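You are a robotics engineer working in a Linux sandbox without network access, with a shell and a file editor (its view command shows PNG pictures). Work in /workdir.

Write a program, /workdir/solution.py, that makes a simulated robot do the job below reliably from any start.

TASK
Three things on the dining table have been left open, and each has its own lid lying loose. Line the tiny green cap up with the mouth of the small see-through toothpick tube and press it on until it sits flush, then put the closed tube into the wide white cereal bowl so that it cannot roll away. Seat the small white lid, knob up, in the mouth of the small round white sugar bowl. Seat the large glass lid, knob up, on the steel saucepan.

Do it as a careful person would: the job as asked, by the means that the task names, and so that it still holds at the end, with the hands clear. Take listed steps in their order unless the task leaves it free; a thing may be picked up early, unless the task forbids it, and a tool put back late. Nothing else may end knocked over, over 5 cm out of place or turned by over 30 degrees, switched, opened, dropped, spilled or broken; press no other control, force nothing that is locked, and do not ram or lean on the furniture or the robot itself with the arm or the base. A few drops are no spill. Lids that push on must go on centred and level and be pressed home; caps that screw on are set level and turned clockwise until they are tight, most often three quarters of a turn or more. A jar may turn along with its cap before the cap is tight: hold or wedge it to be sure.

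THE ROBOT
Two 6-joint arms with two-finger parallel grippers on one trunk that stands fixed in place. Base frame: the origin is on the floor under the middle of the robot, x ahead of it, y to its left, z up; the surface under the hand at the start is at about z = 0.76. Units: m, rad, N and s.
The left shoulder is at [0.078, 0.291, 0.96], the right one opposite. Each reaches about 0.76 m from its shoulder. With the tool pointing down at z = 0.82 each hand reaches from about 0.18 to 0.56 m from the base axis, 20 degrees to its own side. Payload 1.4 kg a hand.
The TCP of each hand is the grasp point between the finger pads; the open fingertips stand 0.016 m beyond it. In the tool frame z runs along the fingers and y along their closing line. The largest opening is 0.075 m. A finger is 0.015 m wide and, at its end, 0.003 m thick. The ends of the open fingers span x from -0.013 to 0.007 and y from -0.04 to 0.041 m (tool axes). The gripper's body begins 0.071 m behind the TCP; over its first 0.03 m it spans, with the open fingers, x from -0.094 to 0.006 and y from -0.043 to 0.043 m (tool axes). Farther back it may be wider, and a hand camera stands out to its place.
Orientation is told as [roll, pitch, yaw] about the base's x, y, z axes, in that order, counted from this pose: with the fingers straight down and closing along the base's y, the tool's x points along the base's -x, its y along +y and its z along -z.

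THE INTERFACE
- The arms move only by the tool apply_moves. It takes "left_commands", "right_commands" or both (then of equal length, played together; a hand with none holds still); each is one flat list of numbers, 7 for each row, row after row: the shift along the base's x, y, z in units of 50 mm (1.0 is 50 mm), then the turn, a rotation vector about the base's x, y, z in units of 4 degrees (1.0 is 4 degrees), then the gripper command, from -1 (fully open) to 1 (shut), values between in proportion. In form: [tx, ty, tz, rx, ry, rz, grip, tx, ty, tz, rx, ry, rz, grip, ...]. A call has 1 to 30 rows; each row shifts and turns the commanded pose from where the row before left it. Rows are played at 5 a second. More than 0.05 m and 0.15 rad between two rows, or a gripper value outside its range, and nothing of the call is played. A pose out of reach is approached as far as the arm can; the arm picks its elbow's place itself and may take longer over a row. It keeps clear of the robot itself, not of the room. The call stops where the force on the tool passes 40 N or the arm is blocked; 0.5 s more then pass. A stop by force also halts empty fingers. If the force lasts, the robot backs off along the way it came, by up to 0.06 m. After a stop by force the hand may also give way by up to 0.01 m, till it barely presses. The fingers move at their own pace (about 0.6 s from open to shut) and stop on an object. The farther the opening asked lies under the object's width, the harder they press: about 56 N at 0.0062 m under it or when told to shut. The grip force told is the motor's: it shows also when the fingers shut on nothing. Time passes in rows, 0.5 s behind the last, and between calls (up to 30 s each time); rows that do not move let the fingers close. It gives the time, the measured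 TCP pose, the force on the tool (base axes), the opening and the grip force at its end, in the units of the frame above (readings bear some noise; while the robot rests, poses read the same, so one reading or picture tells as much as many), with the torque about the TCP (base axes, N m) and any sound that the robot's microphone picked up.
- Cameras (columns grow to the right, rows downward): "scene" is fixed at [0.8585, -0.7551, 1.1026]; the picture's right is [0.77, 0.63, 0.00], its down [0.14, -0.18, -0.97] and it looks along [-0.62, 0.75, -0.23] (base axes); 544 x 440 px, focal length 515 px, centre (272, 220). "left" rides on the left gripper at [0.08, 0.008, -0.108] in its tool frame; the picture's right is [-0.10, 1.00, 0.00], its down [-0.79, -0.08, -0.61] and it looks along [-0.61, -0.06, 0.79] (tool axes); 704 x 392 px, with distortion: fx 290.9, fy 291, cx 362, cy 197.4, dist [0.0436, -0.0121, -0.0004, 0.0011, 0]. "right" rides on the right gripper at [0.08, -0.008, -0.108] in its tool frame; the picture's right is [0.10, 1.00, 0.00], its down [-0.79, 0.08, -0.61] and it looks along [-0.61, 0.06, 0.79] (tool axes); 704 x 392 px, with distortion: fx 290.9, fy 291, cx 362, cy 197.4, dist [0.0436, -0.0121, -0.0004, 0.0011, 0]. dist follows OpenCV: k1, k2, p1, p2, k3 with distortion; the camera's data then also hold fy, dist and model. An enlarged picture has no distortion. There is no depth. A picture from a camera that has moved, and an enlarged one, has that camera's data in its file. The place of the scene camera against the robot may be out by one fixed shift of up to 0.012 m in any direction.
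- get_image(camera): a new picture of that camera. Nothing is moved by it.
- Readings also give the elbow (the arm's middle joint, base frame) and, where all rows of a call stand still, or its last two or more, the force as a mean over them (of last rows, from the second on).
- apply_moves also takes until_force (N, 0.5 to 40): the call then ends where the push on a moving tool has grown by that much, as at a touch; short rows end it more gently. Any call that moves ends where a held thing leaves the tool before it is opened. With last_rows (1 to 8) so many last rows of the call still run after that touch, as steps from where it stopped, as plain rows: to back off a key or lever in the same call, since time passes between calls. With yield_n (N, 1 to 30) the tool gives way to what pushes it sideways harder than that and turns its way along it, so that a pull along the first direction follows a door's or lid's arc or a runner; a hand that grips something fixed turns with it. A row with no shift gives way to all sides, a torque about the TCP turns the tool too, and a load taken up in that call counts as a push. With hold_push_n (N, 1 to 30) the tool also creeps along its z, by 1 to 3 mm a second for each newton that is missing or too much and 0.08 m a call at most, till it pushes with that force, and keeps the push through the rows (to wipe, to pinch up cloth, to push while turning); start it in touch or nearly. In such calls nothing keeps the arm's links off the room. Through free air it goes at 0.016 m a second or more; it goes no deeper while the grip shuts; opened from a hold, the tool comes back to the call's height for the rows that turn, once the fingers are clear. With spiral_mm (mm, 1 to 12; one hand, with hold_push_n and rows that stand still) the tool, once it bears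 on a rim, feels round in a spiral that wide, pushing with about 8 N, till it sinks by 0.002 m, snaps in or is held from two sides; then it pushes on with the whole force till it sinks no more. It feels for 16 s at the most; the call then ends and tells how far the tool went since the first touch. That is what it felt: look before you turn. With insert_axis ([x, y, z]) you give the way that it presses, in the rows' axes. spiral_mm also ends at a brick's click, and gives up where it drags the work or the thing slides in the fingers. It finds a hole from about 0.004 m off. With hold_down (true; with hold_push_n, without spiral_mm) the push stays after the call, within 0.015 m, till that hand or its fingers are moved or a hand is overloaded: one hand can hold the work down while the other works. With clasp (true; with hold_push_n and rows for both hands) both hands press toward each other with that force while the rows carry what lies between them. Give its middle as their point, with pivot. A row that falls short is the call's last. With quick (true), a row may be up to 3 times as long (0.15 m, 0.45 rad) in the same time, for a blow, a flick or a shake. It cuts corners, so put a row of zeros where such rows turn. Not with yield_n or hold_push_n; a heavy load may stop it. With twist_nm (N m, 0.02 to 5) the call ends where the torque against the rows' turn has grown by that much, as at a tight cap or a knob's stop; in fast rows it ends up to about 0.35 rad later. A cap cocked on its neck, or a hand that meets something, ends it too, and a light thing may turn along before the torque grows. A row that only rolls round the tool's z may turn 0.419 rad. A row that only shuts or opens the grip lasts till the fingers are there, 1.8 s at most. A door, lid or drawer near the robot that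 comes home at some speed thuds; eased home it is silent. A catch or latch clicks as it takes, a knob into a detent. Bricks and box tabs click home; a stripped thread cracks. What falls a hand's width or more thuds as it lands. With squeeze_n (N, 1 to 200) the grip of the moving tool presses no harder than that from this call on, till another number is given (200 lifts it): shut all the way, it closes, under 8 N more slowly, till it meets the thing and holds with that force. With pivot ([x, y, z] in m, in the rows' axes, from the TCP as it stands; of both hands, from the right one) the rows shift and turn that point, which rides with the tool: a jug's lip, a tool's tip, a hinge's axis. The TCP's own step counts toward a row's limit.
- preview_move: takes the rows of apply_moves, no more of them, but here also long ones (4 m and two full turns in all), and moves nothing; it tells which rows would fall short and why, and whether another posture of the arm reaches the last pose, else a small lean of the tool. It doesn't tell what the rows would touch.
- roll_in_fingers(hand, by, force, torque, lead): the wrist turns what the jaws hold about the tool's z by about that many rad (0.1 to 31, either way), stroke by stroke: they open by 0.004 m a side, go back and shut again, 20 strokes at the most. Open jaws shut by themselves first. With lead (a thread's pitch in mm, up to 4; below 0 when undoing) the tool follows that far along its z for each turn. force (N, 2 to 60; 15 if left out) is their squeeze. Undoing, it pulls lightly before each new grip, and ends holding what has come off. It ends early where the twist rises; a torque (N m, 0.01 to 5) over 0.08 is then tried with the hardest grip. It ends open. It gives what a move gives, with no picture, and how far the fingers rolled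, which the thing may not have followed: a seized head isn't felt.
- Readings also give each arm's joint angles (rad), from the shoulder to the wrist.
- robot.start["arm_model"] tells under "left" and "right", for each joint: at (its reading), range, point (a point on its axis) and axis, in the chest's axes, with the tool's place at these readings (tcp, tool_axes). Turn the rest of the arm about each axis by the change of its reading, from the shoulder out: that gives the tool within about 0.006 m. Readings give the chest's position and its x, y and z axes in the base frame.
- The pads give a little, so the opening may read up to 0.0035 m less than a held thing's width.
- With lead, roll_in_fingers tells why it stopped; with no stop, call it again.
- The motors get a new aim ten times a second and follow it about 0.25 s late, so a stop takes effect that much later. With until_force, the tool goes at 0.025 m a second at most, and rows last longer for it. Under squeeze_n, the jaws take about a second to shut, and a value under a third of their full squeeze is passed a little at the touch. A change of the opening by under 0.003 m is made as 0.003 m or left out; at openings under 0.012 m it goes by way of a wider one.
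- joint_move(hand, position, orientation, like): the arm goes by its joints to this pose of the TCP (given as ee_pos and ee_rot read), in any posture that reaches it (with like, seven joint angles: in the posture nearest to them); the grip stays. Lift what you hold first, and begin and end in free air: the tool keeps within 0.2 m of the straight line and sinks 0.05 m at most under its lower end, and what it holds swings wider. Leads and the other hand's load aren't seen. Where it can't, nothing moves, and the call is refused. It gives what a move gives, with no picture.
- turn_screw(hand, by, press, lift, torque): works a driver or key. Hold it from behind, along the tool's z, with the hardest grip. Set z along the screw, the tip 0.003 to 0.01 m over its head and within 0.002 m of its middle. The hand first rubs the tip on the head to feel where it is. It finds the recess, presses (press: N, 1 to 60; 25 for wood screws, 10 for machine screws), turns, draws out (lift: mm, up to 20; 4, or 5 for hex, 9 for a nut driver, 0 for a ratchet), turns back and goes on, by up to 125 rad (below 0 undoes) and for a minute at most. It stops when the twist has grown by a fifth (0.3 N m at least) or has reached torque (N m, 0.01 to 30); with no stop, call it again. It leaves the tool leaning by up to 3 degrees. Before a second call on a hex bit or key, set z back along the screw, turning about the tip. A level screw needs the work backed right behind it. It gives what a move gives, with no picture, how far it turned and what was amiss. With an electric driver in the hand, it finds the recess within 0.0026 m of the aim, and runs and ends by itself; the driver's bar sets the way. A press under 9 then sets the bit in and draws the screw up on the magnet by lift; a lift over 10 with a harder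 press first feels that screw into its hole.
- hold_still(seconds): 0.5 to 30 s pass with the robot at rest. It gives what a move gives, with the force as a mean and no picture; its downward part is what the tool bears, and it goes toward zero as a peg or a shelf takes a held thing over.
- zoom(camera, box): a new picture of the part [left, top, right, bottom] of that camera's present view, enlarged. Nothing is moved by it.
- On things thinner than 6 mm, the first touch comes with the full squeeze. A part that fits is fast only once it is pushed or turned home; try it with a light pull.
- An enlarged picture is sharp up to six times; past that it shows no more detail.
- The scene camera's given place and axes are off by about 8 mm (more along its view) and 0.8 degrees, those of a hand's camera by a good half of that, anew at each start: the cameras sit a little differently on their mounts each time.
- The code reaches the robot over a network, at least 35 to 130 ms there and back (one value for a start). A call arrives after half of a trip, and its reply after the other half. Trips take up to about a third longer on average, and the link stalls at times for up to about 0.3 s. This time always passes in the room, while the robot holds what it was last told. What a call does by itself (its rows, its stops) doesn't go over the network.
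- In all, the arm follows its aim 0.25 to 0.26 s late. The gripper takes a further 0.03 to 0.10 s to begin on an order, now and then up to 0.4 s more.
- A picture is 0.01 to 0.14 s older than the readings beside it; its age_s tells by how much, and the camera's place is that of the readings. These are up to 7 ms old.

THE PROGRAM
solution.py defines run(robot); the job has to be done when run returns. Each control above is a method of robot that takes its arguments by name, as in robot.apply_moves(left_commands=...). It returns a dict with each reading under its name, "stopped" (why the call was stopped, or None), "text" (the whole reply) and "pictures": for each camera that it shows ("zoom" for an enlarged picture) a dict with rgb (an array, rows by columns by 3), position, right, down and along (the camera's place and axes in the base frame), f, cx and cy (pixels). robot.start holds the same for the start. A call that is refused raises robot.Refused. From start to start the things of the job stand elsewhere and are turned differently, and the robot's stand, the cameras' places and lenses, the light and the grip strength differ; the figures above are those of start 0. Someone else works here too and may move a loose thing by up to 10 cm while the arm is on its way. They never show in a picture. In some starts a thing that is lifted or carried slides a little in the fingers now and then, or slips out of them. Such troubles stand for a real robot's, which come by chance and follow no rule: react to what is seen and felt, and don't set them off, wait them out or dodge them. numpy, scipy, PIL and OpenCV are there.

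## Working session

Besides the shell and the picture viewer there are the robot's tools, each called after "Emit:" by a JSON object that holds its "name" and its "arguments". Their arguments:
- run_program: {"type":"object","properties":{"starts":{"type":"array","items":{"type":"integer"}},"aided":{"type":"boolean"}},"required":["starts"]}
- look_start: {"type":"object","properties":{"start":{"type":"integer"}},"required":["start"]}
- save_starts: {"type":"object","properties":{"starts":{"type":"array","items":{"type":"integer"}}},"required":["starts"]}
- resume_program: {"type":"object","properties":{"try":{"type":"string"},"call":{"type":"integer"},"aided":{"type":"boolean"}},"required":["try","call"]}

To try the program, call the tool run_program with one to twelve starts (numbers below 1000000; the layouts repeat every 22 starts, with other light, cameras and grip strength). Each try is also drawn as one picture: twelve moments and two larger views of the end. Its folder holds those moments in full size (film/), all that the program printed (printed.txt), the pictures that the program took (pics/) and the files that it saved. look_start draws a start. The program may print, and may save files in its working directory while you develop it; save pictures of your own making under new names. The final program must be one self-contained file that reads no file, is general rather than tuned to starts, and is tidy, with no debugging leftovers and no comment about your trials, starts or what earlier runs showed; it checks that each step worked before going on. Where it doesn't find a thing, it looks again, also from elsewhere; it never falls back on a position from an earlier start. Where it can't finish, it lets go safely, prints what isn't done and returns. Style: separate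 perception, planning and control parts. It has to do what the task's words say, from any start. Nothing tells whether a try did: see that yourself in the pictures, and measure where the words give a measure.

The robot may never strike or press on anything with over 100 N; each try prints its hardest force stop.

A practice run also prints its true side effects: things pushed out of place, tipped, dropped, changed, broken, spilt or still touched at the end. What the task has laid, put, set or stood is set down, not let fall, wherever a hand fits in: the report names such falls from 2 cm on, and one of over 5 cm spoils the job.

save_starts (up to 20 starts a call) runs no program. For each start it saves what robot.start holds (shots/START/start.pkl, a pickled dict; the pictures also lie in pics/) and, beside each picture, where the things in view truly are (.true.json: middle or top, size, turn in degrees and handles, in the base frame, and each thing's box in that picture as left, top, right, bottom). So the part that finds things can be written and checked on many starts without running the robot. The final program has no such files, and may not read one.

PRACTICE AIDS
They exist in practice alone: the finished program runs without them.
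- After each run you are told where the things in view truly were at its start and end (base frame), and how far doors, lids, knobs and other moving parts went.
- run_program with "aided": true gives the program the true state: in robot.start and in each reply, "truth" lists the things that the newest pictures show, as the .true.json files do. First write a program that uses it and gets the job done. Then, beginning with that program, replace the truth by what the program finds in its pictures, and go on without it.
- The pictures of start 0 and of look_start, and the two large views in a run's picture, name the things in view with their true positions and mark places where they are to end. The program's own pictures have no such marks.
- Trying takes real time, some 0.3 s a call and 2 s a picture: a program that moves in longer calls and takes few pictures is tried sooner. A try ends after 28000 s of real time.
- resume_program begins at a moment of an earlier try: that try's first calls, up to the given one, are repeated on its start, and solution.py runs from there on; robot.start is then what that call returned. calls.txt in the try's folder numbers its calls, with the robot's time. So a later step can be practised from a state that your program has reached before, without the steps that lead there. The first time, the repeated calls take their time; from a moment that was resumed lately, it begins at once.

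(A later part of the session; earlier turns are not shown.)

```bash
cd /workdir; cat > tab.py <<'E'
import json,pickle,sys
for s in range(40):
    t=json.load(open(f'shots/{s}/pics/000_scene.true.json'))['things']
    d=pickle.load(open(f'shots/{s}/start.pkl','rb'))
    print(s,'L',d['left_ee_pos'],'R',d['right_ee_pos'],'chest',d['chest position'],'scene',d['pictures']['scene']['position'])
    for x in t:
        print('    ',x['name'],x['centre'],x['size'],x['yaw'],x['tilt'],x['foot_top_z'],x.get('handles',''))
E
python3 tab.py | head -230
```

```text
0 L [0.2955, 0.1569, 1.0197] R [0.2727, -0.4495, 1.0163] chest [-0.0002, 0.0002, 0.96] scene [ 0.8585 -0.7551  1.1026]
     sugar bowl lid [0.385, -0.093, 0.778] [0.078, 0.078, 0.036] 175.0 0 [0.76, 0.796] [[0.385, -0.093, 0.792]]
     sugar bowl [0.589, -0.281, 0.792] [0.089, 0.089, 0.065] 4.0 0 [0.76, 0.825] 
     toothpick tube [0.425, -0.001, 0.77] [0.021, 0.021, 0.05] 90.0 90 [0.755, 0.785] 
     cereal bowl [0.53, -0.01, 0.794] [0.15, 0.148, 0.068] 90.0 0 [0.76, 0.828] 
     saucepan lid [0.327, 0.269, 0.789] [0.18, 0.18, 0.058] 7.0 0 [0.76, 0.818] [[0.327, 0.269, 0.812]]
     saucepan [0.53, 0.313, 0.809] [0.344, 0.178, 0.097] 90.0 0 [0.76, 0.857] [[0.53, 0.423, 0.845]]
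     lid [0.4, 0.09, 0.769] [0.022, 0.022, 0.018] 90.0 0 [0.76, 0.778] 
     lid [0.5, -0.755, 0.997] [0.054, 0.054, 0.028] 90.0 0 [0.983, 1.011] 
     orange flask [0.5, -0.755, 0.884] [0.07, 0.07, 0.248] 90.0 0 [0.76, 1.008] 
1 L [0.298, 0.1486, 1.0199] R [0.2693, -0.4525, 1.0158] chest [-0.0001, -0.0001, 0.9599] scene [1.1753 0.6663 1.3374]
     sugar bowl lid [0.529, -0.14, 0.778] [0.078, 0.078, 0.036] -9.0 0 [0.76, 0.796] [[0.529, -0.14, 0.792]]
     sugar bowl [0.691, -0.2, 0.792] [0.089, 0.089, 0.065] -160.0 0 [0.76, 0.825] 
     toothpick tube [0.625, 0.0, 0.77] [0.021, 0.021, 0.05] 90.0 90 [0.755, 0.785] 
     cereal bowl [0.75, -0.031, 0.794] [0.15, 0.148, 0.068] 95.0 0 [0.76, 0.828] 
     saucepan lid [0.474, 0.249, 0.789] [0.18, 0.18, 0.058] 32.0 0 [0.76, 0.818] [[0.474, 0.249, 0.812]]
     saucepan [0.73, 0.314, 0.809] [0.344, 0.178, 0.097] 90.0 0 [0.76, 0.857] [[0.73, 0.423, 0.845]]
     lid [0.6, 0.09, 0.769] [0.022, 0.022, 0.018] 90.0 0 [0.76, 0.778] 
2 L [0.2903, 0.1657, 1.0197] R [0.2808, -0.4357, 1.0141] chest [-0.0002, 0.0, 0.9601] scene [ 0.8043 -0.7678  1.1551]
     sugar bowl lid [0.391, -0.123, 0.778] [0.078, 0.078, 0.036] 54.0 0 [0.76, 0.796] [[0.391, -0.123, 0.792]]
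     sugar bowl [0.625, -0.208, 0.792] [0.089, 0.089, 0.065] 174.0 0 [0.76, 0.825] 
     toothpick tube [0.475, 0.049, 0.77] [0.021, 0.021, 0.05] 90.0 90 [0.755, 0.785] 
     cereal bowl [0.58, 0.04, 0.794] [0.15, 0.148, 0.068] 90.0 0 [0.76, 0.828] 
     saucepan lid [0.297, 0.252, 0.789] [0.18, 0.18, 0.058] -171.0 0 [0.76, 0.818] [[0.297, 0.252, 0.812]]
     saucepan [0.58, 0.363, 0.809] [0.344, 0.178, 0.097] 90.0 0 [0.76, 0.857] [[0.58, 0.473, 0.845]]
     lid [0.45, 0.14, 0.769] [0.022, 0.022, 0.018] 90.0 0 [0.76, 0.778] 
     lid [0.55, -0.705, 0.997] [0.054, 0.054, 0.028] 90.0 0 [0.983, 1.011] 
     orange flask [0.55, -0.705, 0.884] [0.07, 0.07, 0.248] 90.0 0 [0.76, 1.008] 
3 L [0.2891, 0.1638, 1.0193] R [0.2723, -0.4471, 1.017] chest [0.0001, -0.0001, 0.96] scene [1.4531 0.7623 1.4892]
     sugar bowl lid [0.513, -0.09, 0.778] [0.078, 0.078, 0.036] -104.0 0 [0.76, 0.796] [[0.513, -0.09, 0.792]]
     sugar bowl [0.702, -0.194, 0.792] [0.089, 0.089, 0.065] 102.0 0 [0.76, 0.825] 
     toothpick tube [0.575, -0.001, 0.77] [0.021, 0.021, 0.05] 90.0 90 [0.755, 0.785] 
     cereal bowl [0.68, -0.01, 0.794] [0.15, 0.148, 0.068] 90.0 0 [0.76, 0.828] 
     saucepan lid [0.422, 0.258, 0.789] [0.18, 0.18, 0.058] 86.0 0 [0.76, 0.818] [[0.422, 0.258, 0.812]]
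     saucepan [0.68, 0.313, 0.809] [0.344, 0.178, 0.097] 90.0 0 [0.76, 0.857] [[0.68, 0.423, 0.845]]
     lid [0.55, 0.09, 0.769] [0.022, 0.022, 0.018] 90.0 0 [0.76, 0.778] 
4 L [0.2518, 0.1097, 1.019] R [0.2704, -0.4503, 1.0172] chest [0.0001, 0.0, 0.9599] scene [0.0026 0.7503 1.322 ]
     sugar bowl lid [0.483, -0.141, 0.778] [0.078, 0.078, 0.036] -162.0 0 [0.76, 0.796] [[0.483, -0.141, 0.792]]
     sugar bowl [0.613, -0.265, 0.792] [0.089, 0.089, 0.065] -174.0 0 [0.76, 0.825] 
     toothpick tube [0.525, -0.001, 0.77] [0.021, 0.021, 0.05] 90.0 90 [0.755, 0.785] 
     cereal bowl [0.63, -0.01, 0.794] [0.15, 0.148, 0.068] 90.0 0 [0.76, 0.828] 
     saucepan lid [0.417, 0.307, 0.789] [0.18, 0.18, 0.058] -95.0 0 [0.76, 0.818] [[0.417, 0.307, 0.812]]
     saucepan [0.63, 0.313, 0.809] [0.344, 0.178, 0.097] 90.0 0 [0.76, 0.857] [[0.63, 0.423, 0.845]]
     lid [0.5, 0.09, 0.769] [0.022, 0.022, 0.018] 90.0 0 [0.76, 0.778] 
     lid [0.6, -0.755, 0.997] [0.054, 0.054, 0.028] 90.0 0 [0.983, 1.011] 
5 L [0.2603, 0.0805, 1.0201] R [0.2291, -0.4972, 1.0178] chest [0.0001, 0.0001, 0.96] scene [ 0.9388 -0.787   1.263 ]
     sugar bowl lid [0.437, -0.338, 0.778] [0.078, 0.078, 0.036] 15.0 0 [0.76, 0.796] [[0.437, -0.338, 0.792]]
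     sugar bowl [0.661, -0.392, 0.792] [0.089, 0.089, 0.065] -10.0 0 [0.76, 0.825] 
     toothpick tube [0.525, -0.101, 0.77] [0.021, 0.021, 0.05] 90.0 90 [0.755, 0.785] 
     cereal bowl [0.648, -0.099, 0.794] [0.15, 0.148, 0.068] -180.0 0 [0.76, 0.828] 
     saucepan lid [0.372, 0.094, 0.789] [0.18, 0.18, 0.058] 180.0 0 [0.76, 0.818] [[0.372, 0.094, 0.812]]
     saucepan [0.63, 0.213, 0.809] [0.344, 0.178, 0.097] 90.0 0 [0.76, 0.857] [[0.63, 0.323, 0.845]]
     lid [0.5, -0.01, 0.769] [0.022, 0.022, 0.018] 90.0 0 [0.76, 0.778] 
6 L [0.2755, 0.1901, 1.0189] R [0.2529, -0.1024, 1.0185] chest [0.0, 0.0002, 0.96] scene [1.3542 0.8122 1.4304]
     sugar bowl lid [0.35, -0.129, 0.778] [0.078, 0.078, 0.036] 102.0 0 [0.76, 0.796] [[0.35, -0.129, 0.792]]
     sugar bowl [0.563, -0.239, 0.792] [0.089, 0.089, 0.065] 132.0 0 [0.76, 0.825] 
     toothpick tube [0.475, 0.049, 0.77] [0.021, 0.021, 0.05] 90.0 90 [0.755, 0.785] 
     cereal bowl [0.58, 0.04, 0.794] [0.15, 0.148, 0.068] 90.0 0 [0.76, 0.828] 
     saucepan lid [0.332, 0.264, 0.789] [0.18, 0.18, 0.058] -6.0 0 [0.76, 0.818] [[0.332, 0.264, 0.812]]
     saucepan [0.58, 0.363, 0.809] [0.344, 0.178, 0.097] 90.0 0 [0.76, 0.857] [[0.58, 0.473, 0.845]]
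     lid [0.45, 0.14, 0.769] [0.022, 0.022, 0.018] 90.0 0 [0.76, 0.778] 
7 L [0.2997, 0.1496, 1.0193] R [0.2819, -0.4345, 1.0178] chest [0.0001, -0.0001, 0.96] scene [ 0.8349 -0.7879  1.1119]
     sugar bowl lid [0.418, -0.12, 0.778] [0.078, 0.078, 0.036] 4.0 0 [0.76, 0.796] [[0.418, -0.12, 0.792]]
     sugar bowl [0.651, -0.185, 0.792] [0.089, 0.089, 0.065] 135.0 0 [0.76, 0.825] 
     toothpick tube [0.525, 0.049, 0.77] [0.021, 0.021, 0.05] 90.0 90 [0.755, 0.785] 
     cereal bowl [0.63, 0.04, 0.794] [0.15, 0.148, 0.068] 90.0 0 [0.76, 0.828] 
     saucepan lid [0.379, 0.284, 0.789] [0.18, 0.18, 0.058] 104.0 0 [0.76, 0.818] [[0.379, 0.284, 0.812]]
     saucepan [0.63, 0.363, 0.809] [0.344, 0.178, 0.097] 90.0 0 [0.76, 0.857] [[0.63, 0.473, 0.845]]
     lid [0.5, 0.14, 0.769] [0.022, 0.022, 0.018] 90.0 0 [0.76, 0.778] 
     lid [0.6, -0.705, 0.997] [0.054, 0.054, 0.028] 90.0 0 [0.983, 1.011] 
     orange flask [0.6, -0.705, 0.884] [0.07, 0.07, 0.248] 90.0 0 [0.76, 1.008] 
8 L [0.2643, 0.0621, 1.0204] R [0.2432, -0.4853, 1.0174] chest [0.0, -0.0, 0.9601] scene [1.0503 0.5569 1.3226]
     sugar bowl lid [0.457, -0.198, 0.778] [0.078, 0.078, 0.036] -171.0 0 [0.76, 0.796] [[0.457, -0.198, 0.792]]
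     sugar bowl [0.667, -0.328, 0.792] [0.089, 0.089, 0.065] 10.0 0 [0.76, 0.825] 
     toothpick tube [0.525, -0.101, 0.77] [0.021, 0.021, 0.05] 90.0 90 [0.755, 0.785] 
     cereal bowl [0.638, -0.113, 0.794] [0.15, 0.148, 0.068] -90.0 0 [0.76, 0.828] 
     saucepan lid [0.381, 0.18, 0.789] [0.18, 0.18, 0.058] 112.0 0 [0.76, 0.818] [[0.381, 0.18, 0.812]]
     saucepan [0.63, 0.213, 0.809] [0.344, 0.178, 0.097] 90.0 0 [0.76, 0.857] [[0.63, 0.323, 0.845]]
     lid [0.5, -0.01, 0.769] [0.022, 0.022, 0.018] 90.0 0 [0.76, 0.778] 
9 L [0.2608, 0.0783, 1.0197] R [0.246, -0.4825, 1.0186] chest [0.0001, 0.0, 0.9599] scene [1.3551 0.1834 1.2968]
     sugar bowl lid [0.494, -0.305, 0.778] [0.078, 0.078, 0.036] 127.0 0 [0.76, 0.796] [[0.494, -0.305, 0.792]]
     sugar bowl [0.619, -0.325, 0.792] [0.089, 0.089, 0.065] 108.0 0 [0.76, 0.825] 
     toothpick tube [0.525, -0.051, 0.77] [0.021, 0.021, 0.05] 90.0 90 [0.755, 0.785] 
     cereal bowl [0.655, -0.083, 0.794] [0.15, 0.148, 0.068] -81.0 0 [0.76, 0.828] 
     saucepan lid [0.363, 0.161, 0.789] [0.18, 0.18, 0.058] 78.0 0 [0.76, 0.818] [[0.363, 0.161, 0.812]]
     saucepan [0.63, 0.263, 0.809] [0.344, 0.178, 0.097] 90.0 0 [0.76, 0.857] [[0.63, 0.373, 0.845]]
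     lid [0.5, 0.04, 0.769] [0.022, 0.022, 0.018] 90.0 0 [0.76, 0.778] 
10 L [0.3227, 0.2268, 1.0193] R [0.3981, -0.3005, 0.8845] chest [0.0, -0.0001, 0.9599] scene [0.9088 0.8536 1.1866]
     sugar bowl lid [0.404, -0.082, 0.778] [0.078, 0.078, 0.036] 28.0 0 [0.76, 0.796] [[0.404, -0.082, 0.792]]
     sugar bowl [0.605, -0.079, 0.792] [0.089, 0.089, 0.065] -4.0 0 [0.76, 0.825] 
     toothpick tube [0.475, 0.099, 0.77] [0.021, 0.021, 0.05] 90.0 90 [0.755, 0.785] 
     cereal bowl [0.611, 0.101, 0.794] [0.15, 0.148, 0.068] -92.0 0 [0.76, 0.828] 
     saucepan lid [0.35, 0.395, 0.789] [0.18, 0.18, 0.058] 69.0 0 [0.76, 0.818] [[0.35, 0.395, 0.812]]
     saucepan [0.58, 0.413, 0.809] [0.344, 0.178, 0.097] 90.0 0 [0.76, 0.857] [[0.58, 0.523, 0.845]]
     lid [0.45, 0.19, 0.769] [0.022, 0.022, 0.018] 90.0 0 [0.76, 0.778] 
     orange flask [0.55, -0.655, 0.884] [0.07, 0.07, 0.248] 90.0 0 [0.76, 1.008] 
     lid [0.55, -0.655, 0.997] [0.054, 0.054, 0.028] 90.0 0 [0.983, 1.011] 
11 L [0.2926, 0.1623, 1.0193] R [0.2955, -0.1548, 1.0192] chest [-0.0001, -0.0001, 0.9599] scene [1.1936 0.5737 1.2635]
     sugar bowl lid [0.494, -0.134, 0.778] [0.078, 0.078, 0.036] -119.0 0 [0.76, 0.796] [[0.494, -0.134, 0.792]]
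     sugar bowl [0.636, -0.258, 0.792] [0.089, 0.089, 0.065] -56.0 0 [0.76, 0.825] 
     toothpick tube [0.575, -0.001, 0.77] [0.021, 0.021, 0.05] 90.0 90 [0.755, 0.785] 
     cereal bowl [0.699, -0.014, 0.794] [0.15, 0.148, 0.068] 180.0 0 [0.76, 0.828] 
     saucepan lid [0.403, 0.117, 0.789] [0.18, 0.18, 0.058] 79.0 0 [0.76, 0.818] [[0.403, 0.117, 0.812]]
     saucepan [0.68, 0.313, 0.809] [0.344, 0.178, 0.097] 90.0 0 [0.76, 0.857] [[0.68, 0.423, 0.845]]
     lid [0.55, 0.09, 0.769] [0.022, 0.022, 0.018] 90.0 0 [0.76, 0.778] 
12 L [0.2658, 0.0585, 1.0205] R [0.3023, -0.144, 1.0196] chest [0.0001, -0.0, 0.9601] scene [0.8797 0.6788 1.2489]
     sugar bowl lid [0.457, -0.342, 0.778] [0.078, 0.078, 0.036] -39.0 0 [0.76, 0.796] [[0.457, -0.342, 0.792]]
     sugar bowl [0.659, -0.267, 0.792] [0.089, 0.089, 0.065] 82.0 0 [0.76, 0.825] 
     toothpick tube [0.475, -0.101, 0.77] [0.021, 0.021, 0.05] 90.0 90 [0.755, 0.785] 
     cereal bowl [0.596, -0.091, 0.794] [0.15, 0.148, 0.068] -179.0 0 [0.76, 0.828] 
     saucepan lid [0.323, 0.184, 0.789] [0.18, 0.18, 0.058] -147.0 0 [0.76, 0.818] [[0.323, 0.184, 0.812]]
     saucepan [0.58, 0.213, 0.809] [0.344, 0.178, 0.097] 90.0 0 [0.76, 0.857] [[0.58, 0.323, 0.845]]
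     lid [0.45, -0.01, 0.769] [0.022, 0.022, 0.018] 90.0 0 [0.76, 0.778] 
13 L [0.2651, 0.0607, 1.0215] R [0.3081, -0.2456, 1.0193] chest [-0.0001, 0.0001, 0.96] scene [ 0.8316 -0.7311  1.0988]
     sugar bowl lid [0.393, -0.291, 0.778] [0.078, 0.078, 0.036] 173.0 0 [0.76, 0.796] [[0.393, -0.291, 0.792]]
     sugar bowl [0.556, -0.285, 0.792] [0.089, 0.089, 0.065] 123.0 0 [0.76, 0.825] 
     toothpick tube [0.425, -0.101, 0.77] [0.021, 0.021, 0.05] 90.0 90 [0.755, 0.785] 
     cereal bowl [0.53, -0.11, 0.794] [0.15, 0.148, 0.068] 90.0 0 [0.76, 0.828] 
     saucepan lid [0.252, 0.089, 0.789] [0.18, 0.18, 0.058] -175.0 0 [0.76, 0.818] [[0.252, 0.089, 0.812]]
     saucepan [0.53, 0.213, 0.809] [0.344, 0.178, 0.097] 90.0 0 [0.76, 0.857] [[0.53, 0.323, 0.845]]
     lid [0.4, -0.01, 0.769] [0.022, 0.022, 0.018] 90.0 0 [0.76, 0.778] 
14 L [0.2727, 0.1938, 1.0185] R [0.2663, -0.0565, 1.02] chest [-0.0, -0.0001, 0.9601] scene [ 1.1048 -0.3999  1.2437]
     sugar bowl lid [0.38, -0.231, 0.778] [0.078, 0.078, 0.036] 86.0 0 [0.76, 0.796] [[0.38, -0.231, 0.792]]
     sugar bowl [0.599, -0.179, 0.792] [0.089, 0.089, 0.065] -21.0 0 [0.76, 0.825] 
     toothpick tube [0.475, 0.049, 0.77] [0.021, 0.021, 0.05] 90.0 90 [0.755, 0.785] 
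     cereal bowl [0.604, 0.074, 0.794] [0.15, 0.148, 0.068] 81.0 0 [0.76, 0.828] 
     saucepan lid [0.311, 0.326, 0.789] [0.18, 0.18, 0.058] 119.0 0 [0.76, 0.818] [[0.311, 0.326, 0.812]]
     saucepan [0.58, 0.363, 0.809] [0.344, 0.178, 0.097] 90.0 0 [0.76, 0.857] [[0.58, 0.473, 0.845]]
     lid [0.45, 0.14, 0.769] [0.022, 0.022, 0.018] 90.0 0 [0.76, 0.778] 
15 L [0.2575, 0.094, 1.0191] R [0.2978, -0.1575, 1.0225] chest [0.0, -0.0001, 0.96] scene [0.6144 0.8487 1.2515]
     sugar bowl lid [0.417, -0.257, 0.778] [0.078, 0.078, 0.036] 104.0 0 [0.76, 0.796] [[0.417, -0.257, 0.792]]
     sugar bowl [0.634, -0.269, 0.792] [0.089, 0.089, 0.065] 91.0 0 [0.76, 0.825] 
     toothpick tube [0.475, -0.101, 0.77] [0.021, 0.021, 0.05] 90.0 90 [0.755, 0.785] 
     cereal bowl [0.602, -0.116, 0.794] [0.15, 0.148, 0.068] -88.0 0 [0.76, 0.828] 
     saucepan lid [0.313, 0.22, 0.789] [0.18, 0.18, 0.058] -114.0 0 [0.76, 0.818] [[0.313, 0.22, 0.812]]
     saucepan [0.58, 0.213, 0.809] [0.344, 0.178, 0.097] 90.0 0 [0.76, 0.857] [[0.58, 0.323, 0.845]]
     lid [0.45, -0.01, 0.769] [0.022, 0.022, 0.018] 90.0 0 [0.76, 0.778] 
16 L [0.3193, 0.2324, 1.0193] R [0.2646, -0.0647, 1.0196] chest [0.0001, 0.0, 0.96] scene [ 0.816  -0.6683  1.1886]
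     sugar bowl lid [0.501, -0.225, 0.778] [0.078, 0.078, 0.036] 19.0 0 [0.76, 0.796] [[0.501, -0.225, 0.792]]
     sugar bowl [0.612, -0.063, 0.792] [0.089, 0.089, 0.065] 166.0 0 [0.76, 0.825] 
     toothpick tube [0.525, 0.099, 0.77] [0.021, 0.021, 0.05] 90.0 90 [0.755, 0.785] 
     cereal bowl [0.63, 0.09, 0.794] [0.15, 0.148, 0.068] 90.0 0 [0.76, 0.828] 
     saucepan lid [0.37, 0.26, 0.789] [0.18, 0.18, 0.058] -81.0 0 [0.76, 0.818] [[0.37, 0.26, 0.812]]
     saucepan [0.63, 0.413, 0.809] [0.344, 0.178, 0.097] 90.0 0 [0.76, 0.857] [[0.63, 0.523, 0.845]]
     lid [0.5, 0.19, 0.769] [0.022, 0.022, 0.018] 90.0 0 [0.76, 0.778] 
17 L [0.2492, 0.11, 1.0186] R [0.2701, -0.4521, 1.0178] chest [-0.0001, -0.0001, 0.9601] scene [ 0.8212 -0.7985  1.2078]
     sugar bowl lid [0.419, -0.182, 0.778] [0.078, 0.078, 0.036] -77.0 0 [0.76, 0.796] [[0.419, -0.182, 0.792]]
     sugar bowl [0.528, -0.304, 0.792] [0.089, 0.089, 0.065] 19.0 0 [0.76, 0.825] 
     toothpick tube [0.475, -0.001, 0.77] [0.021, 0.021, 0.05] 90.0 90 [0.755, 0.785] 
     cereal bowl [0.58, -0.01, 0.794] [0.15, 0.148, 0.068] 90.0 0 [0.76, 0.828] 
     saucepan lid [0.317, 0.33, 0.789] [0.18, 0.18, 0.058] 124.0 0 [0.76, 0.818] [[0.317, 0.33, 0.812]]
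     saucepan [0.58, 0.313, 0.809] [0.344, 0.178, 0.097] 90.0 0 [0.76, 0.857] [[0.58, 0.423, 0.845]]
     lid [0.45, 0.09, 0.769] [0.022, 0.022, 0.018] 90.0 0 [0.76, 0.778] 
     lid [0.55, -0.755, 0.997] [0.054, 0.054, 0.028] 90.0 0 [0.983, 1.011] 
     orange flask [0.55, -0.755, 0.884] [0.07, 0.07, 0.248] 90.0 0 [0.76, 1.008] 
18 L [0.2924, 0.1607, 1.0196] R [0.2726, -0.4549, 1.0188] chest [0.0, 0.0001, 0.9602] scene [1.2624 0.5801 1.1819]
     sugar bowl lid [0.55, -0.236, 0.778] [0.078, 0.078, 0.036] -21.0 0 [0.76, 0.796] [[0.55, -0.236, 0.792]]
     sugar bowl [0.667, -0.161, 0.792] [0.089, 0.089, 0.065] -3.0 0 [0.76, 0.825] 
     toothpick tube [0.575, -0.001, 0.77] [0.021, 0.021, 0.05] 90.0 90 [0.755, 0.785] 
     cereal bowl [0.68, -0.01, 0.794] [0.15, 0.148, 0.068] 90.0 0 [0.76, 0.828] 
     saucepan lid [0.387, 0.295, 0.789] [0.18, 0.18, 0.058] 76.0 0 [0.76, 0.818] [[0.387, 0.295, 0.812]]
     saucepan [0.68, 0.313, 0.809] [0.344, 0.178, 0.097] 90.0 0 [0.76, 0.857] [[0.68, 0.423, 0.845]]
     lid [0.55, 0.09, 0.769] [0.022, 0.022, 0.018] 90.0 0 [0.76, 0.778] 
19 L [0.3016, 0.1397, 1.0198] R [0.2643, -0.4644, 1.0178] chest [-0.0001, 0.0004, 0.96] scene [1.2003 0.5723 1.2532]
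     sugar bowl lid [0.52, -0.26, 0.778] [0.078, 0.078, 0.036] 90.0 0 [0.76, 0.796] [[0.52, -0.26, 0.792]]
     sugar bowl [0.535, -0.146, 0.792] [0.089, 0.089, 0.065] 12.0 0 [0.76, 0.825] 
     toothpick tube [0.575, -0.051, 0.77] [0.021, 0.021, 0.05] 90.0 90 [0.755, 0.785] 
     cereal bowl [0.68, -0.06, 0.794] [0.15, 0.148, 0.068] 90.0 0 [0.76, 0.828] 
     saucepan lid [0.434, 0.293, 0.789] [0.18, 0.18, 0.058] -79.0 0 [0.76, 0.818] [[0.434, 0.293, 0.812]]
     saucepan [0.68, 0.263, 0.809] [0.344, 0.178, 0.097] 90.0 0 [0.76, 0.857] [[0.68, 0.373, 0.845]]
     lid [0.55, 0.04, 0.769] [0.022, 0.022, 0.018] 90.0 0 [0.76, 0.778] 
20 L [0.2994, 0.1484, 1.0192] R [0.2813, -0.4373, 1.0161] chest [-0.0, 0.0, 0.9601] scene [1.1    0.7577 1.1755]
     sugar bowl lid [0.501, -0.171, 0.778] [0.078, 0.078, 0.036] 2.0 0 [0.76, 0.796] [[0.501, -0.171, 0.792]]
     sugar bowl [0.663, -0.172, 0.792] [0.089, 0.089, 0.065] 140.0 0 [0.76, 0.825] 
     toothpick tube [0.525, 0.049, 0.77] [0.021, 0.021, 0.05] 90.0 90 [0.755, 0.785] 
     cereal bowl [0.64, 0.063, 0.794] [0.15, 0.148, 0.068] 91.0 0 [0.76, 0.828] 
     saucepan lid [0.371, 0.281, 0.789] [0.18, 0.18, 0.058] 4.0 0 [0.76, 0.818] [[0.371, 0.281, 0.812]]
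     saucepan [0.63, 0.363, 0.809] [0.344, 0.178, 0.097] 90.0 0 [0.76, 0.857] [[0.63, 0.473, 0.845]]
     lid [0.5, 0.14, 0.769] [0.022, 0.022, 0.018] 90.0 0 [0.76, 0.778] 
     lid [0.6, -0.705, 0.997] [0.054, 0.054, 0.028] 90.0 0 [0.983, 1.011] 
     orange flask [0.6, -0.705, 0.884] [0.07, 0.07, 0.248] 90.0 0 [0.76, 1.008] 
21 L [0.3187, 0.2324, 1.0195] R [0.2822, -0.4334, 1.0155] chest [-0.0002, 0.0, 0.9601] scene [ 1.1763 -0.5903  1.1982]
     sugar bowl lid [0.492, -0.184, 0.778] [0.078, 0.078, 0.036] -101.0 0 [0.76, 0.796] [[0.492, -0.184, 0.792]]
     sugar bowl [0.609, -0.121, 0.792] [0.089, 0.089, 0.065] 2.0 0 [0.76, 0.825] 
     toothpick tube [0.525, 0.049, 0.77] [0.021, 0.021, 0.05] 90.0 90 [0.755, 0.785] 
     cereal bowl [0.661, 0.031, 0.794] [0.15, 0.148, 0.068] 92.0 0 [0.76, 0.828] 
     saucepan lid [0.389, 0.312, 0.789] [0.18, 0.18, 0.058] 14.0 0 [0.76, 0.818] [[0.389, 0.312, 0.812]]
     saucepan [0.63, 0.363, 0.809] [0.344, 0.178, 0.097] 90.0 0 [0.76, 0.857] [[0.63, 0.473, 0.845]]
     lid [0.5, 0.14, 0.769] [0.022, 0.022, 0.018] 90.0 0 [0.76, 0.778] 
     lid [0.6, -0.705, 0.997] [0.054, 0.054, 0.028] 90.0 0 [0.983, 1.011] 
     orange flask [0.6, -0.705, 0.884] [0.07, 0.07, 0.248] 90.0 0 [0.76, 1.008] 
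22 L [0.2878, 0.1668, 1.0198] R [0.2729, -0.4496, 1.0173] chest [-0.0001, 0.0001, 0.96] scene [0.352  0.866  1.2985]
     sugar bowl lid [0.385, -0.093, 0.778] [0.078, 0.078, 0.036] 175.0 0 [0.76, 0.796] [[0.385, -0.093, 0.792]]
     sugar bowl [0.589, -0.281, 0.792] [0.089, 0.089, 0.065] 4.0 0 [0.76, 0.825] 
     toothpick tube [0.425, -0.001, 0.77] [0.021, 0.021, 0.05] 90.0 90 [0.755, 0.785] 
     cereal bowl [0.53, -0.01, 0.794] [0.15, 0.148, 0.068] 90.0 0 [0.76, 0.828] 
     saucepan lid [0.327, 0.269, 0.789] [0.18, 0.18, 0.058] 7.0 0 [0.76, 0.818] [[0.327, 0.269, 0.812]]
     saucepan [0.53, 0.313, 0.809] [0.344, 0.178, 0.097] 90.0 0 [0.76, 0.857] [[0.53, 0.423, 0.845]]
     lid [0.4, 0.09, 0.769] [0.022, 0.022, 0.018] 90.0 0 [0.76, 0.778] 
     lid [0.5, -0.755, 0.997] [0.054, 0.054, 0.028] 90.0 0 [0.983, 1.011] 
     orange flask [0.5, -0.755, 0.884] [0.07, 0.07, 0.248] 90.0 0 [0.76, 1.008] 
23 L [0.3034, 0.1364, 1.0199] R [0.2698, -0.4529, 1.0161] chest [-0.0001, -0.0, 0.9602] scene [0.0832 0.8111 1.2845]
     sugar bowl lid [0.529, -0.14, 0.778] [0.078, 0.078, 0.036] -9.0 0 [0.76, 0.796] [[0.529, -0.14, 0.792]]
     sugar bowl [0.691, -0.2, 0.792] [0.089, 0.089, 0.065] -160.0 0 [0.76, 0.825] 
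     toothpick tube [0.625, 0.0, 0.77] [0.021, 0.021, 0.05] 90.0 90 [0.755, 0.785] 
     cereal bowl [0.75, -0.031, 0.794] [0.15, 0.148, 0.068] 95.0 0 [0.76, 0.828] 
     saucepan lid [0.474, 0.249, 0.789] [0.18, 0.18, 0.058] 32.0 0 [0.76, 0.818] [[0.474, 0.249, 0.812]]
     saucepan [0.73, 0.314, 0.809] [0.344, 0.178, 0.097] 90.0 0 [0.76, 0.857] [[0.73, 0.423, 0.845]]
     lid [0.6, 0.09, 0.769] [0.022, 0.022, 0.018] 90.0 0 [0.76, 0.778] 
24 L [0.2843, 0.177, 1.0192] R [0.2611, -0.083, 1.0194] chest [-0.0, 0.0001, 0.96] scene [1.2423 0.5157 1.101 ]
     sugar bowl lid [0.391, -0.123, 0.778] [0.078, 0.078, 0.036] 54.0 0 [0.76, 0.796] [[0.391, -0.123, 0.792]]
     sugar bowl [0.625, -0.208, 0.792] [0.089, 0.089, 0.065] 174.0 0 [0.76, 0.825] 
     toothpick tube [0.475, 0.049, 0.77] [0.021, 0.021, 0.05] 90.0 90 [0.755, 0.785] 
     cereal bowl [0.58, 0.04, 0.794] [0.15, 0.148, 0.068] 90.0 0 [0.76, 0.828] 
     saucepan lid [0.297, 0.252, 0.789] [0.18, 0.18, 0.058] -171.0 0 [0.76, 0.818] [[0.297, 0.252, 0.812]]
     saucepan [0.58, 0.363, 0.809] [0.344, 0.178, 0.097] 90.0 0 [0.76, 0.857] [[0.58, 0.473, 0.845]]
     lid [0.45, 0.14, 0.769] [0.022, 0.022, 0.018] 90.0 0 [0.76, 0.778] 
25 L [0.2522, 0.1068, 1.0187] R [0.2719, -0.4473, 1.0174] chest [0.0, 0.0001, 0.9599] scene [1.2023 0.6125 1.2386]
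     sugar bowl lid [0.513, -0.09, 0.778] [0.078, 0.078, 0.036] -104.0 0 [0.76, 0.796] [[0.513, -0.09, 0.792]]
     sugar bowl [0.702, -0.194, 0.792] [0.089, 0.089, 0.065] 102.0 0 [0.76, 0.825] 
     toothpick tube [0.575, -0.001, 0.77] [0.021, 0.021, 0.05] 90.0 90 [0.755, 0.785] 
     cereal bowl [0.68, -0.01, 0.794] [0.15, 0.148, 0.068] 90.0 0 [0.76, 0.828] 
     saucepan lid [0.422, 0.258, 0.789] [0.18, 0.18, 0.058] 86.0 0 [0.76, 0.818] [[0.422, 0.258, 0.812]]
     saucepan [0.68, 0.313, 0.809] [0.344, 0.178, 0.097] 90.0 0 [0.76, 0.857] [[0.68, 0.423, 0.845]]
     lid [0.55, 0.09, 0.769] [0.022, 0.022, 0.018] 90.0 0 [0.76, 0.778] 
26 L [0.3028, 0.1401, 1.0198] R [0.2701, -0.4502, 1.0179] chest [0.0001, 0.0002, 0.9601] scene [0.6527 0.9218 1.1627]
     sugar bowl lid [0.483, -0.141, 0.778] [0.078, 0.078, 0.036] -162.0 0 [0.76, 0.796] [[0.483, -0.141, 0.792]]
     sugar bowl [0.613, -0.265, 0.792] [0.089, 0.089, 0.065] -174.0 0 [0.76, 0.825] 
     toothpick tube [0.525, -0.001, 0.77] [0.021, 0.021, 0.05] 90.0 90 [0.755, 0.785] 
     cereal bowl [0.63, -0.01, 0.794] [0.15, 0.148, 0.068] 90.0 0 [0.76, 0.828] 
```

```bash
cd /workdir; mkdir -p v; cat > mont.py <<'E'
import pickle,sys,numpy as np,cv2
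def ld(s): return pickle.load(open(f'shots/{s}/start.pkl','rb'))
for k in range(0,24,4):
    rows=[]
    for s in range(k,k+4):
        p=ld(s)['pictures']
        sc=cv2.resize(p['scene']['rgb'],(485,392))
        r=np.hstack([sc,p['right']['rgb'],p['left']['rgb']]).copy()
        cv2.putText(r,str(s),(5,25),0,1,(255,255,0),2)
        rows.append(r)
    cv2.imwrite(f'v/m{k}.png',np.vstack(rows)[:,:,::-1])
E
python3 mont.py
```

```text
(no output)
```

View /workdir/v/m0.png

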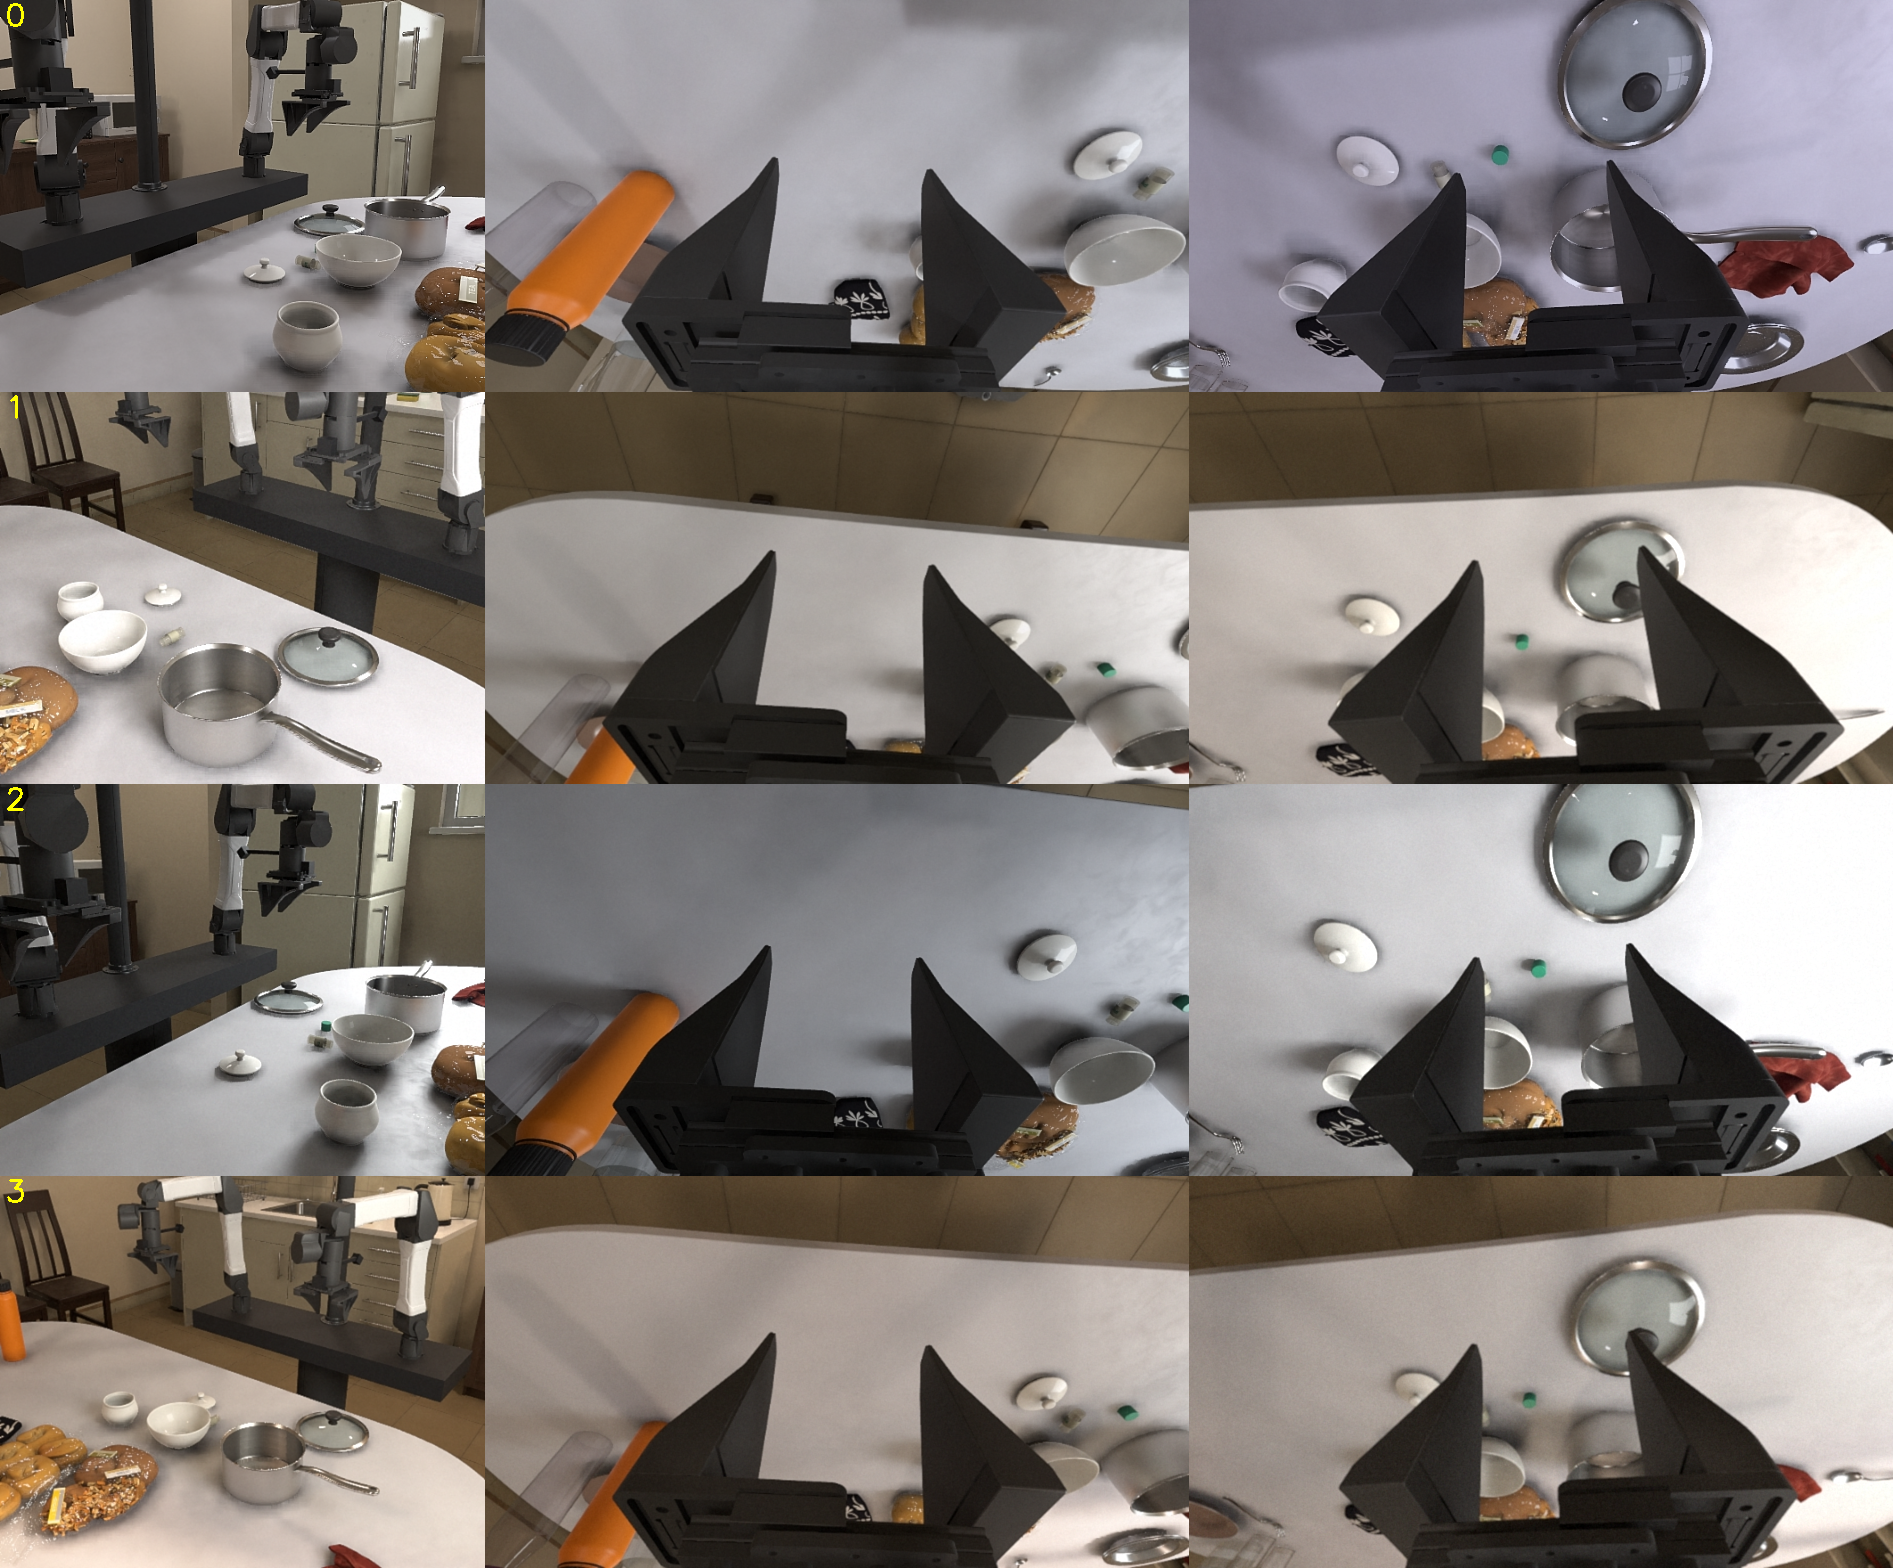

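```bash
cd /workdir; cat > solution.py <<'E'
import numpy as np, time, cv2, pickle
from scipy.spatial.transform import Rotation as Rot
def run(robot):
    s=robot.start
    print([m for m in dir(robot) if not m.startswith('_')])
    print(s.get('truth'))
    t=time.time()
    z=robot.zoom(camera='scene',box=[320,270,385,320]); print(time.time()-t, z['text'], {k:(v if k!='rgb' else v.shape) for k,v in z['pictures']['zoom'].items()})
    p=np.array(s['left_ee_pos'])
    goal=np.array([0.36,0.04,0.86])
    n=8
    row=list((goal-p)/n/0.05)+[0,0,0,-1]
    t=time.time()
    r=robot.apply_moves(left_commands=row*n+[0,0,0,0,0,0,-1]*2); print(time.time()-t, r['text'], r.keys(), r['pictures'].keys())
    t=time.time()
    r=robot.get_image(camera='left'); print(time.time()-t, r['text'], r.keys(), r['pictures'].keys())
    print(r.get('truth'))
    z=robot.zoom(camera='left',box=[200,80,480,260]); print(z['text'], {k:(v if k!='rgb' else v.shape) for k,v in z['pictures']['zoom'].items()})
    r=robot.apply_moves(left_commands=[0,-0.2,-0.1,0,0,0,-1]*4+[0,0,0,0,0,0,-1]*2); print(r['text'])
    z=robot.zoom(camera='left',box=[280,100,440,240]); print(z['text'], {k:(v if k!='rgb' else v.shape) for k,v in z['pictures']['zoom'].items()})
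    r=robot.apply_moves(left_commands=[0.35,0,0,0,1,0,-1]*5+[0,0,0,0,0,0,-1]*2); print(r['text'])
    z=robot.zoom(camera='left',box=[260,40,460,240]); print(z['text'], {k:(v if k!='rgb' else v.shape) for k,v in z['pictures']['zoom'].items()})
    t=time.time()
    r=robot.preview_move(left_commands=[8,0,0,0,0,0,-1]); print(time.time()-t,r)
    t=time.time()
    r=robot.hold_still(seconds=0.5); print(time.time()-t,r)
E
```

```text
(no output)
```

Emit:
{"name": "run_program", "arguments": {"starts": [0], "aided": true}}

```text
start 0: the program ran to its end; ended at 7 s after 10 calls; force stops 0; side effects: none; picture: runs/003_start0/film.png
truly, at the start (base frame, m): sugar bowl lid middle [0.385, -0.093, 0.778], turned 175.0 degrees; sugar bowl middle [0.589, -0.281, 0.792], turned 4.0 degrees; toothpick tube middle [0.425, -0.001, 0.77], turned 90.0 degrees; cereal bowl middle [0.53, -0.01, 0.794], turned 90.0 degrees; saucepan lid middle [0.327, 0.269, 0.789], turned 7.0 degrees; saucepan middle [0.53, 0.313, 0.809], turned 90.0 degrees; lid middle [0.4, 0.09, 0.769], turned 90.0 degrees; lid middle [0.5, -0.755, 0.997], turned 90.0 degrees; orange flask middle [0.5, -0.755, 0.884], turned 90.0 degrees
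truly, at the end (base frame, m): sugar bowl lid middle [0.385, -0.093, 0.778], turned 175.0 degrees; sugar bowl middle [0.589, -0.281, 0.792], turned 4.0 degrees; toothpick tube middle [0.425, -0.001, 0.77], turned 90.0 degrees; cereal bowl middle [0.53, -0.01, 0.794], turned 90.0 degrees; saucepan lid middle [0.327, 0.269, 0.789], turned 7.0 degrees; saucepan middle [0.53, 0.313, 0.809], turned 90.0 degrees; lid middle [0.4, 0.09, 0.769], turned 90.0 degrees; lid middle [0.5, -0.755, 0.997], turned 90.0 degrees; bag of snacks middle [0.804, -0.004, 0.792]; orange flask middle [0.5, -0.755, 0.884], turned 90.0 degrees
.96]\nchest axes: [[1.0, 0.0, 0.0], [0.0, 1.0, 0.0], [0.0, 0.0, 1.0]]', 'clock': 7.2, 'left_ee_pos': [0.4149, -0.0087, 0.8421], 'left_ee_rot': [-0.046, 0.096, -0.005], 'left_ft_force': [-11.3, 7.4, -2.2], 'left_mean force': [-11.51, 7.66, -1.84], 'left_wrist_torque': [-0.24, -0.42, 0.02], 'left_opening': 0.075, 'left_finger_force': 0.1, 'left_joint angles': [0.628, 1.189, 0.0, 0.55, 1.456, 1.478, 0.623], 'left_elbow': [0.2741, 0.1439, 1.059], 'right_ee_pos': [0.2726, -0.4496, 1.0163], 'right_ee_rot': [-0.014, 0.0, -0.005], 'right_ft_force': [0.0, -0.8, -0.3], 'right_mean force': [-0.58, 0.03, -0.05], 'right_wrist_torque': [-0.02, 0.02, 0.01], 'right_opening': 0.075, 'right_finger_force': 0.1, 'right_joint angles': [-0.522, 0.098, 0.0, 1.58, 1.459, 1.583, -0.515], 'right_elbow': [0.1001, -0.3229, 1.2229], 'chest position': [-0.0002, 0.0002, 0.96], 'chest axes': [[1.0, 0.0, 0.0], [0.0, 1.0, 0.0], [0.0, 0.0, 1.0]], 'truth': [{'name': 'sugar bowl lid', 'centre': [0.385, -0.093, 0.778], 'size': [0.078, 0.078, 0.036], 'yaw': 175.0, 'tilt': 0, 'foot_top_z': [0.76, 0.796], 'handles': [[0.385, -0.093, 0.792]]}, {'name': 'sugar bowl', 'centre': [0.589, -0.281, 0.792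], 'size': [0.089, 0.089, 0.065], 'yaw': 4.0, 'tilt': 0, 'foot_top_z': [0.76, 0.825]}, {'name': 'toothpick tube', 'centre': [0.425, -0.001, 0.77], 'size': [0.021, 0.021, 0.05], 'yaw': 90.0, 'tilt': 90, 'foot_top_z': [0.755, 0.785]}, {'name': 'cereal bowl', 'centre': [0.53, -0.01, 0.794], 'size': [0.15, 0.148, 0.068], 'yaw': 90.0, 'tilt': 0, 'foot_top_z': [0.76, 0.828]}, {'name': 'saucepan lid', 'centre': [0.327, 0.269, 0.789], 'size': [0.18, 0.18, 0.058], 'yaw': 7.0, 'tilt': 0, 'foot_top_z': [0.76, 0.818], 'handles': [[0.327, 0.269, 0.812]]}, {'name': 'saucepan', 'centre': [0.53, 0.313, 0.809], 'size': [0.344, 0.178, 0.097], 'yaw': 90.0, 'tilt': 0, 'foot_top_z': [0.76, 0.857], 'handles': [[0.53, 0.423, 0.845]]}, {'name': 'lid', 'centre': [0.4, 0.09, 0.769], 'size': [0.022, 0.022, 0.018], 'yaw': 90.0, 'tilt': 0, 'foot_top_z': [0.76, 0.778]}, {'name': 'lid', 'centre': [0.5, -0.755, 0.997], 'size': [0.054, 0.054, 0.028], 'yaw': 90.0, 'tilt': 0, 'foot_top_z': [0.983, 1.011]}, {'name': 'bag of snacks', 'centre': [0.804, -0.004, 0.792], 'corners': [[0.654, 0.048, 0.781], [0.667, -0.08, 0.791], [1.025, -0.033, 0.772], [1.003, 0.022, 0.77]], 'top_z': 0.842}, {'name': 'orange flask', 'centre': [0.5, -0.755, 0.884], 'size': [0.07, 0.07, 0.248], 'yaw': 90.0, 'tilt': 0, 'foot_top_z': [0.76, 1.008]}], 'pictures': {}}
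```

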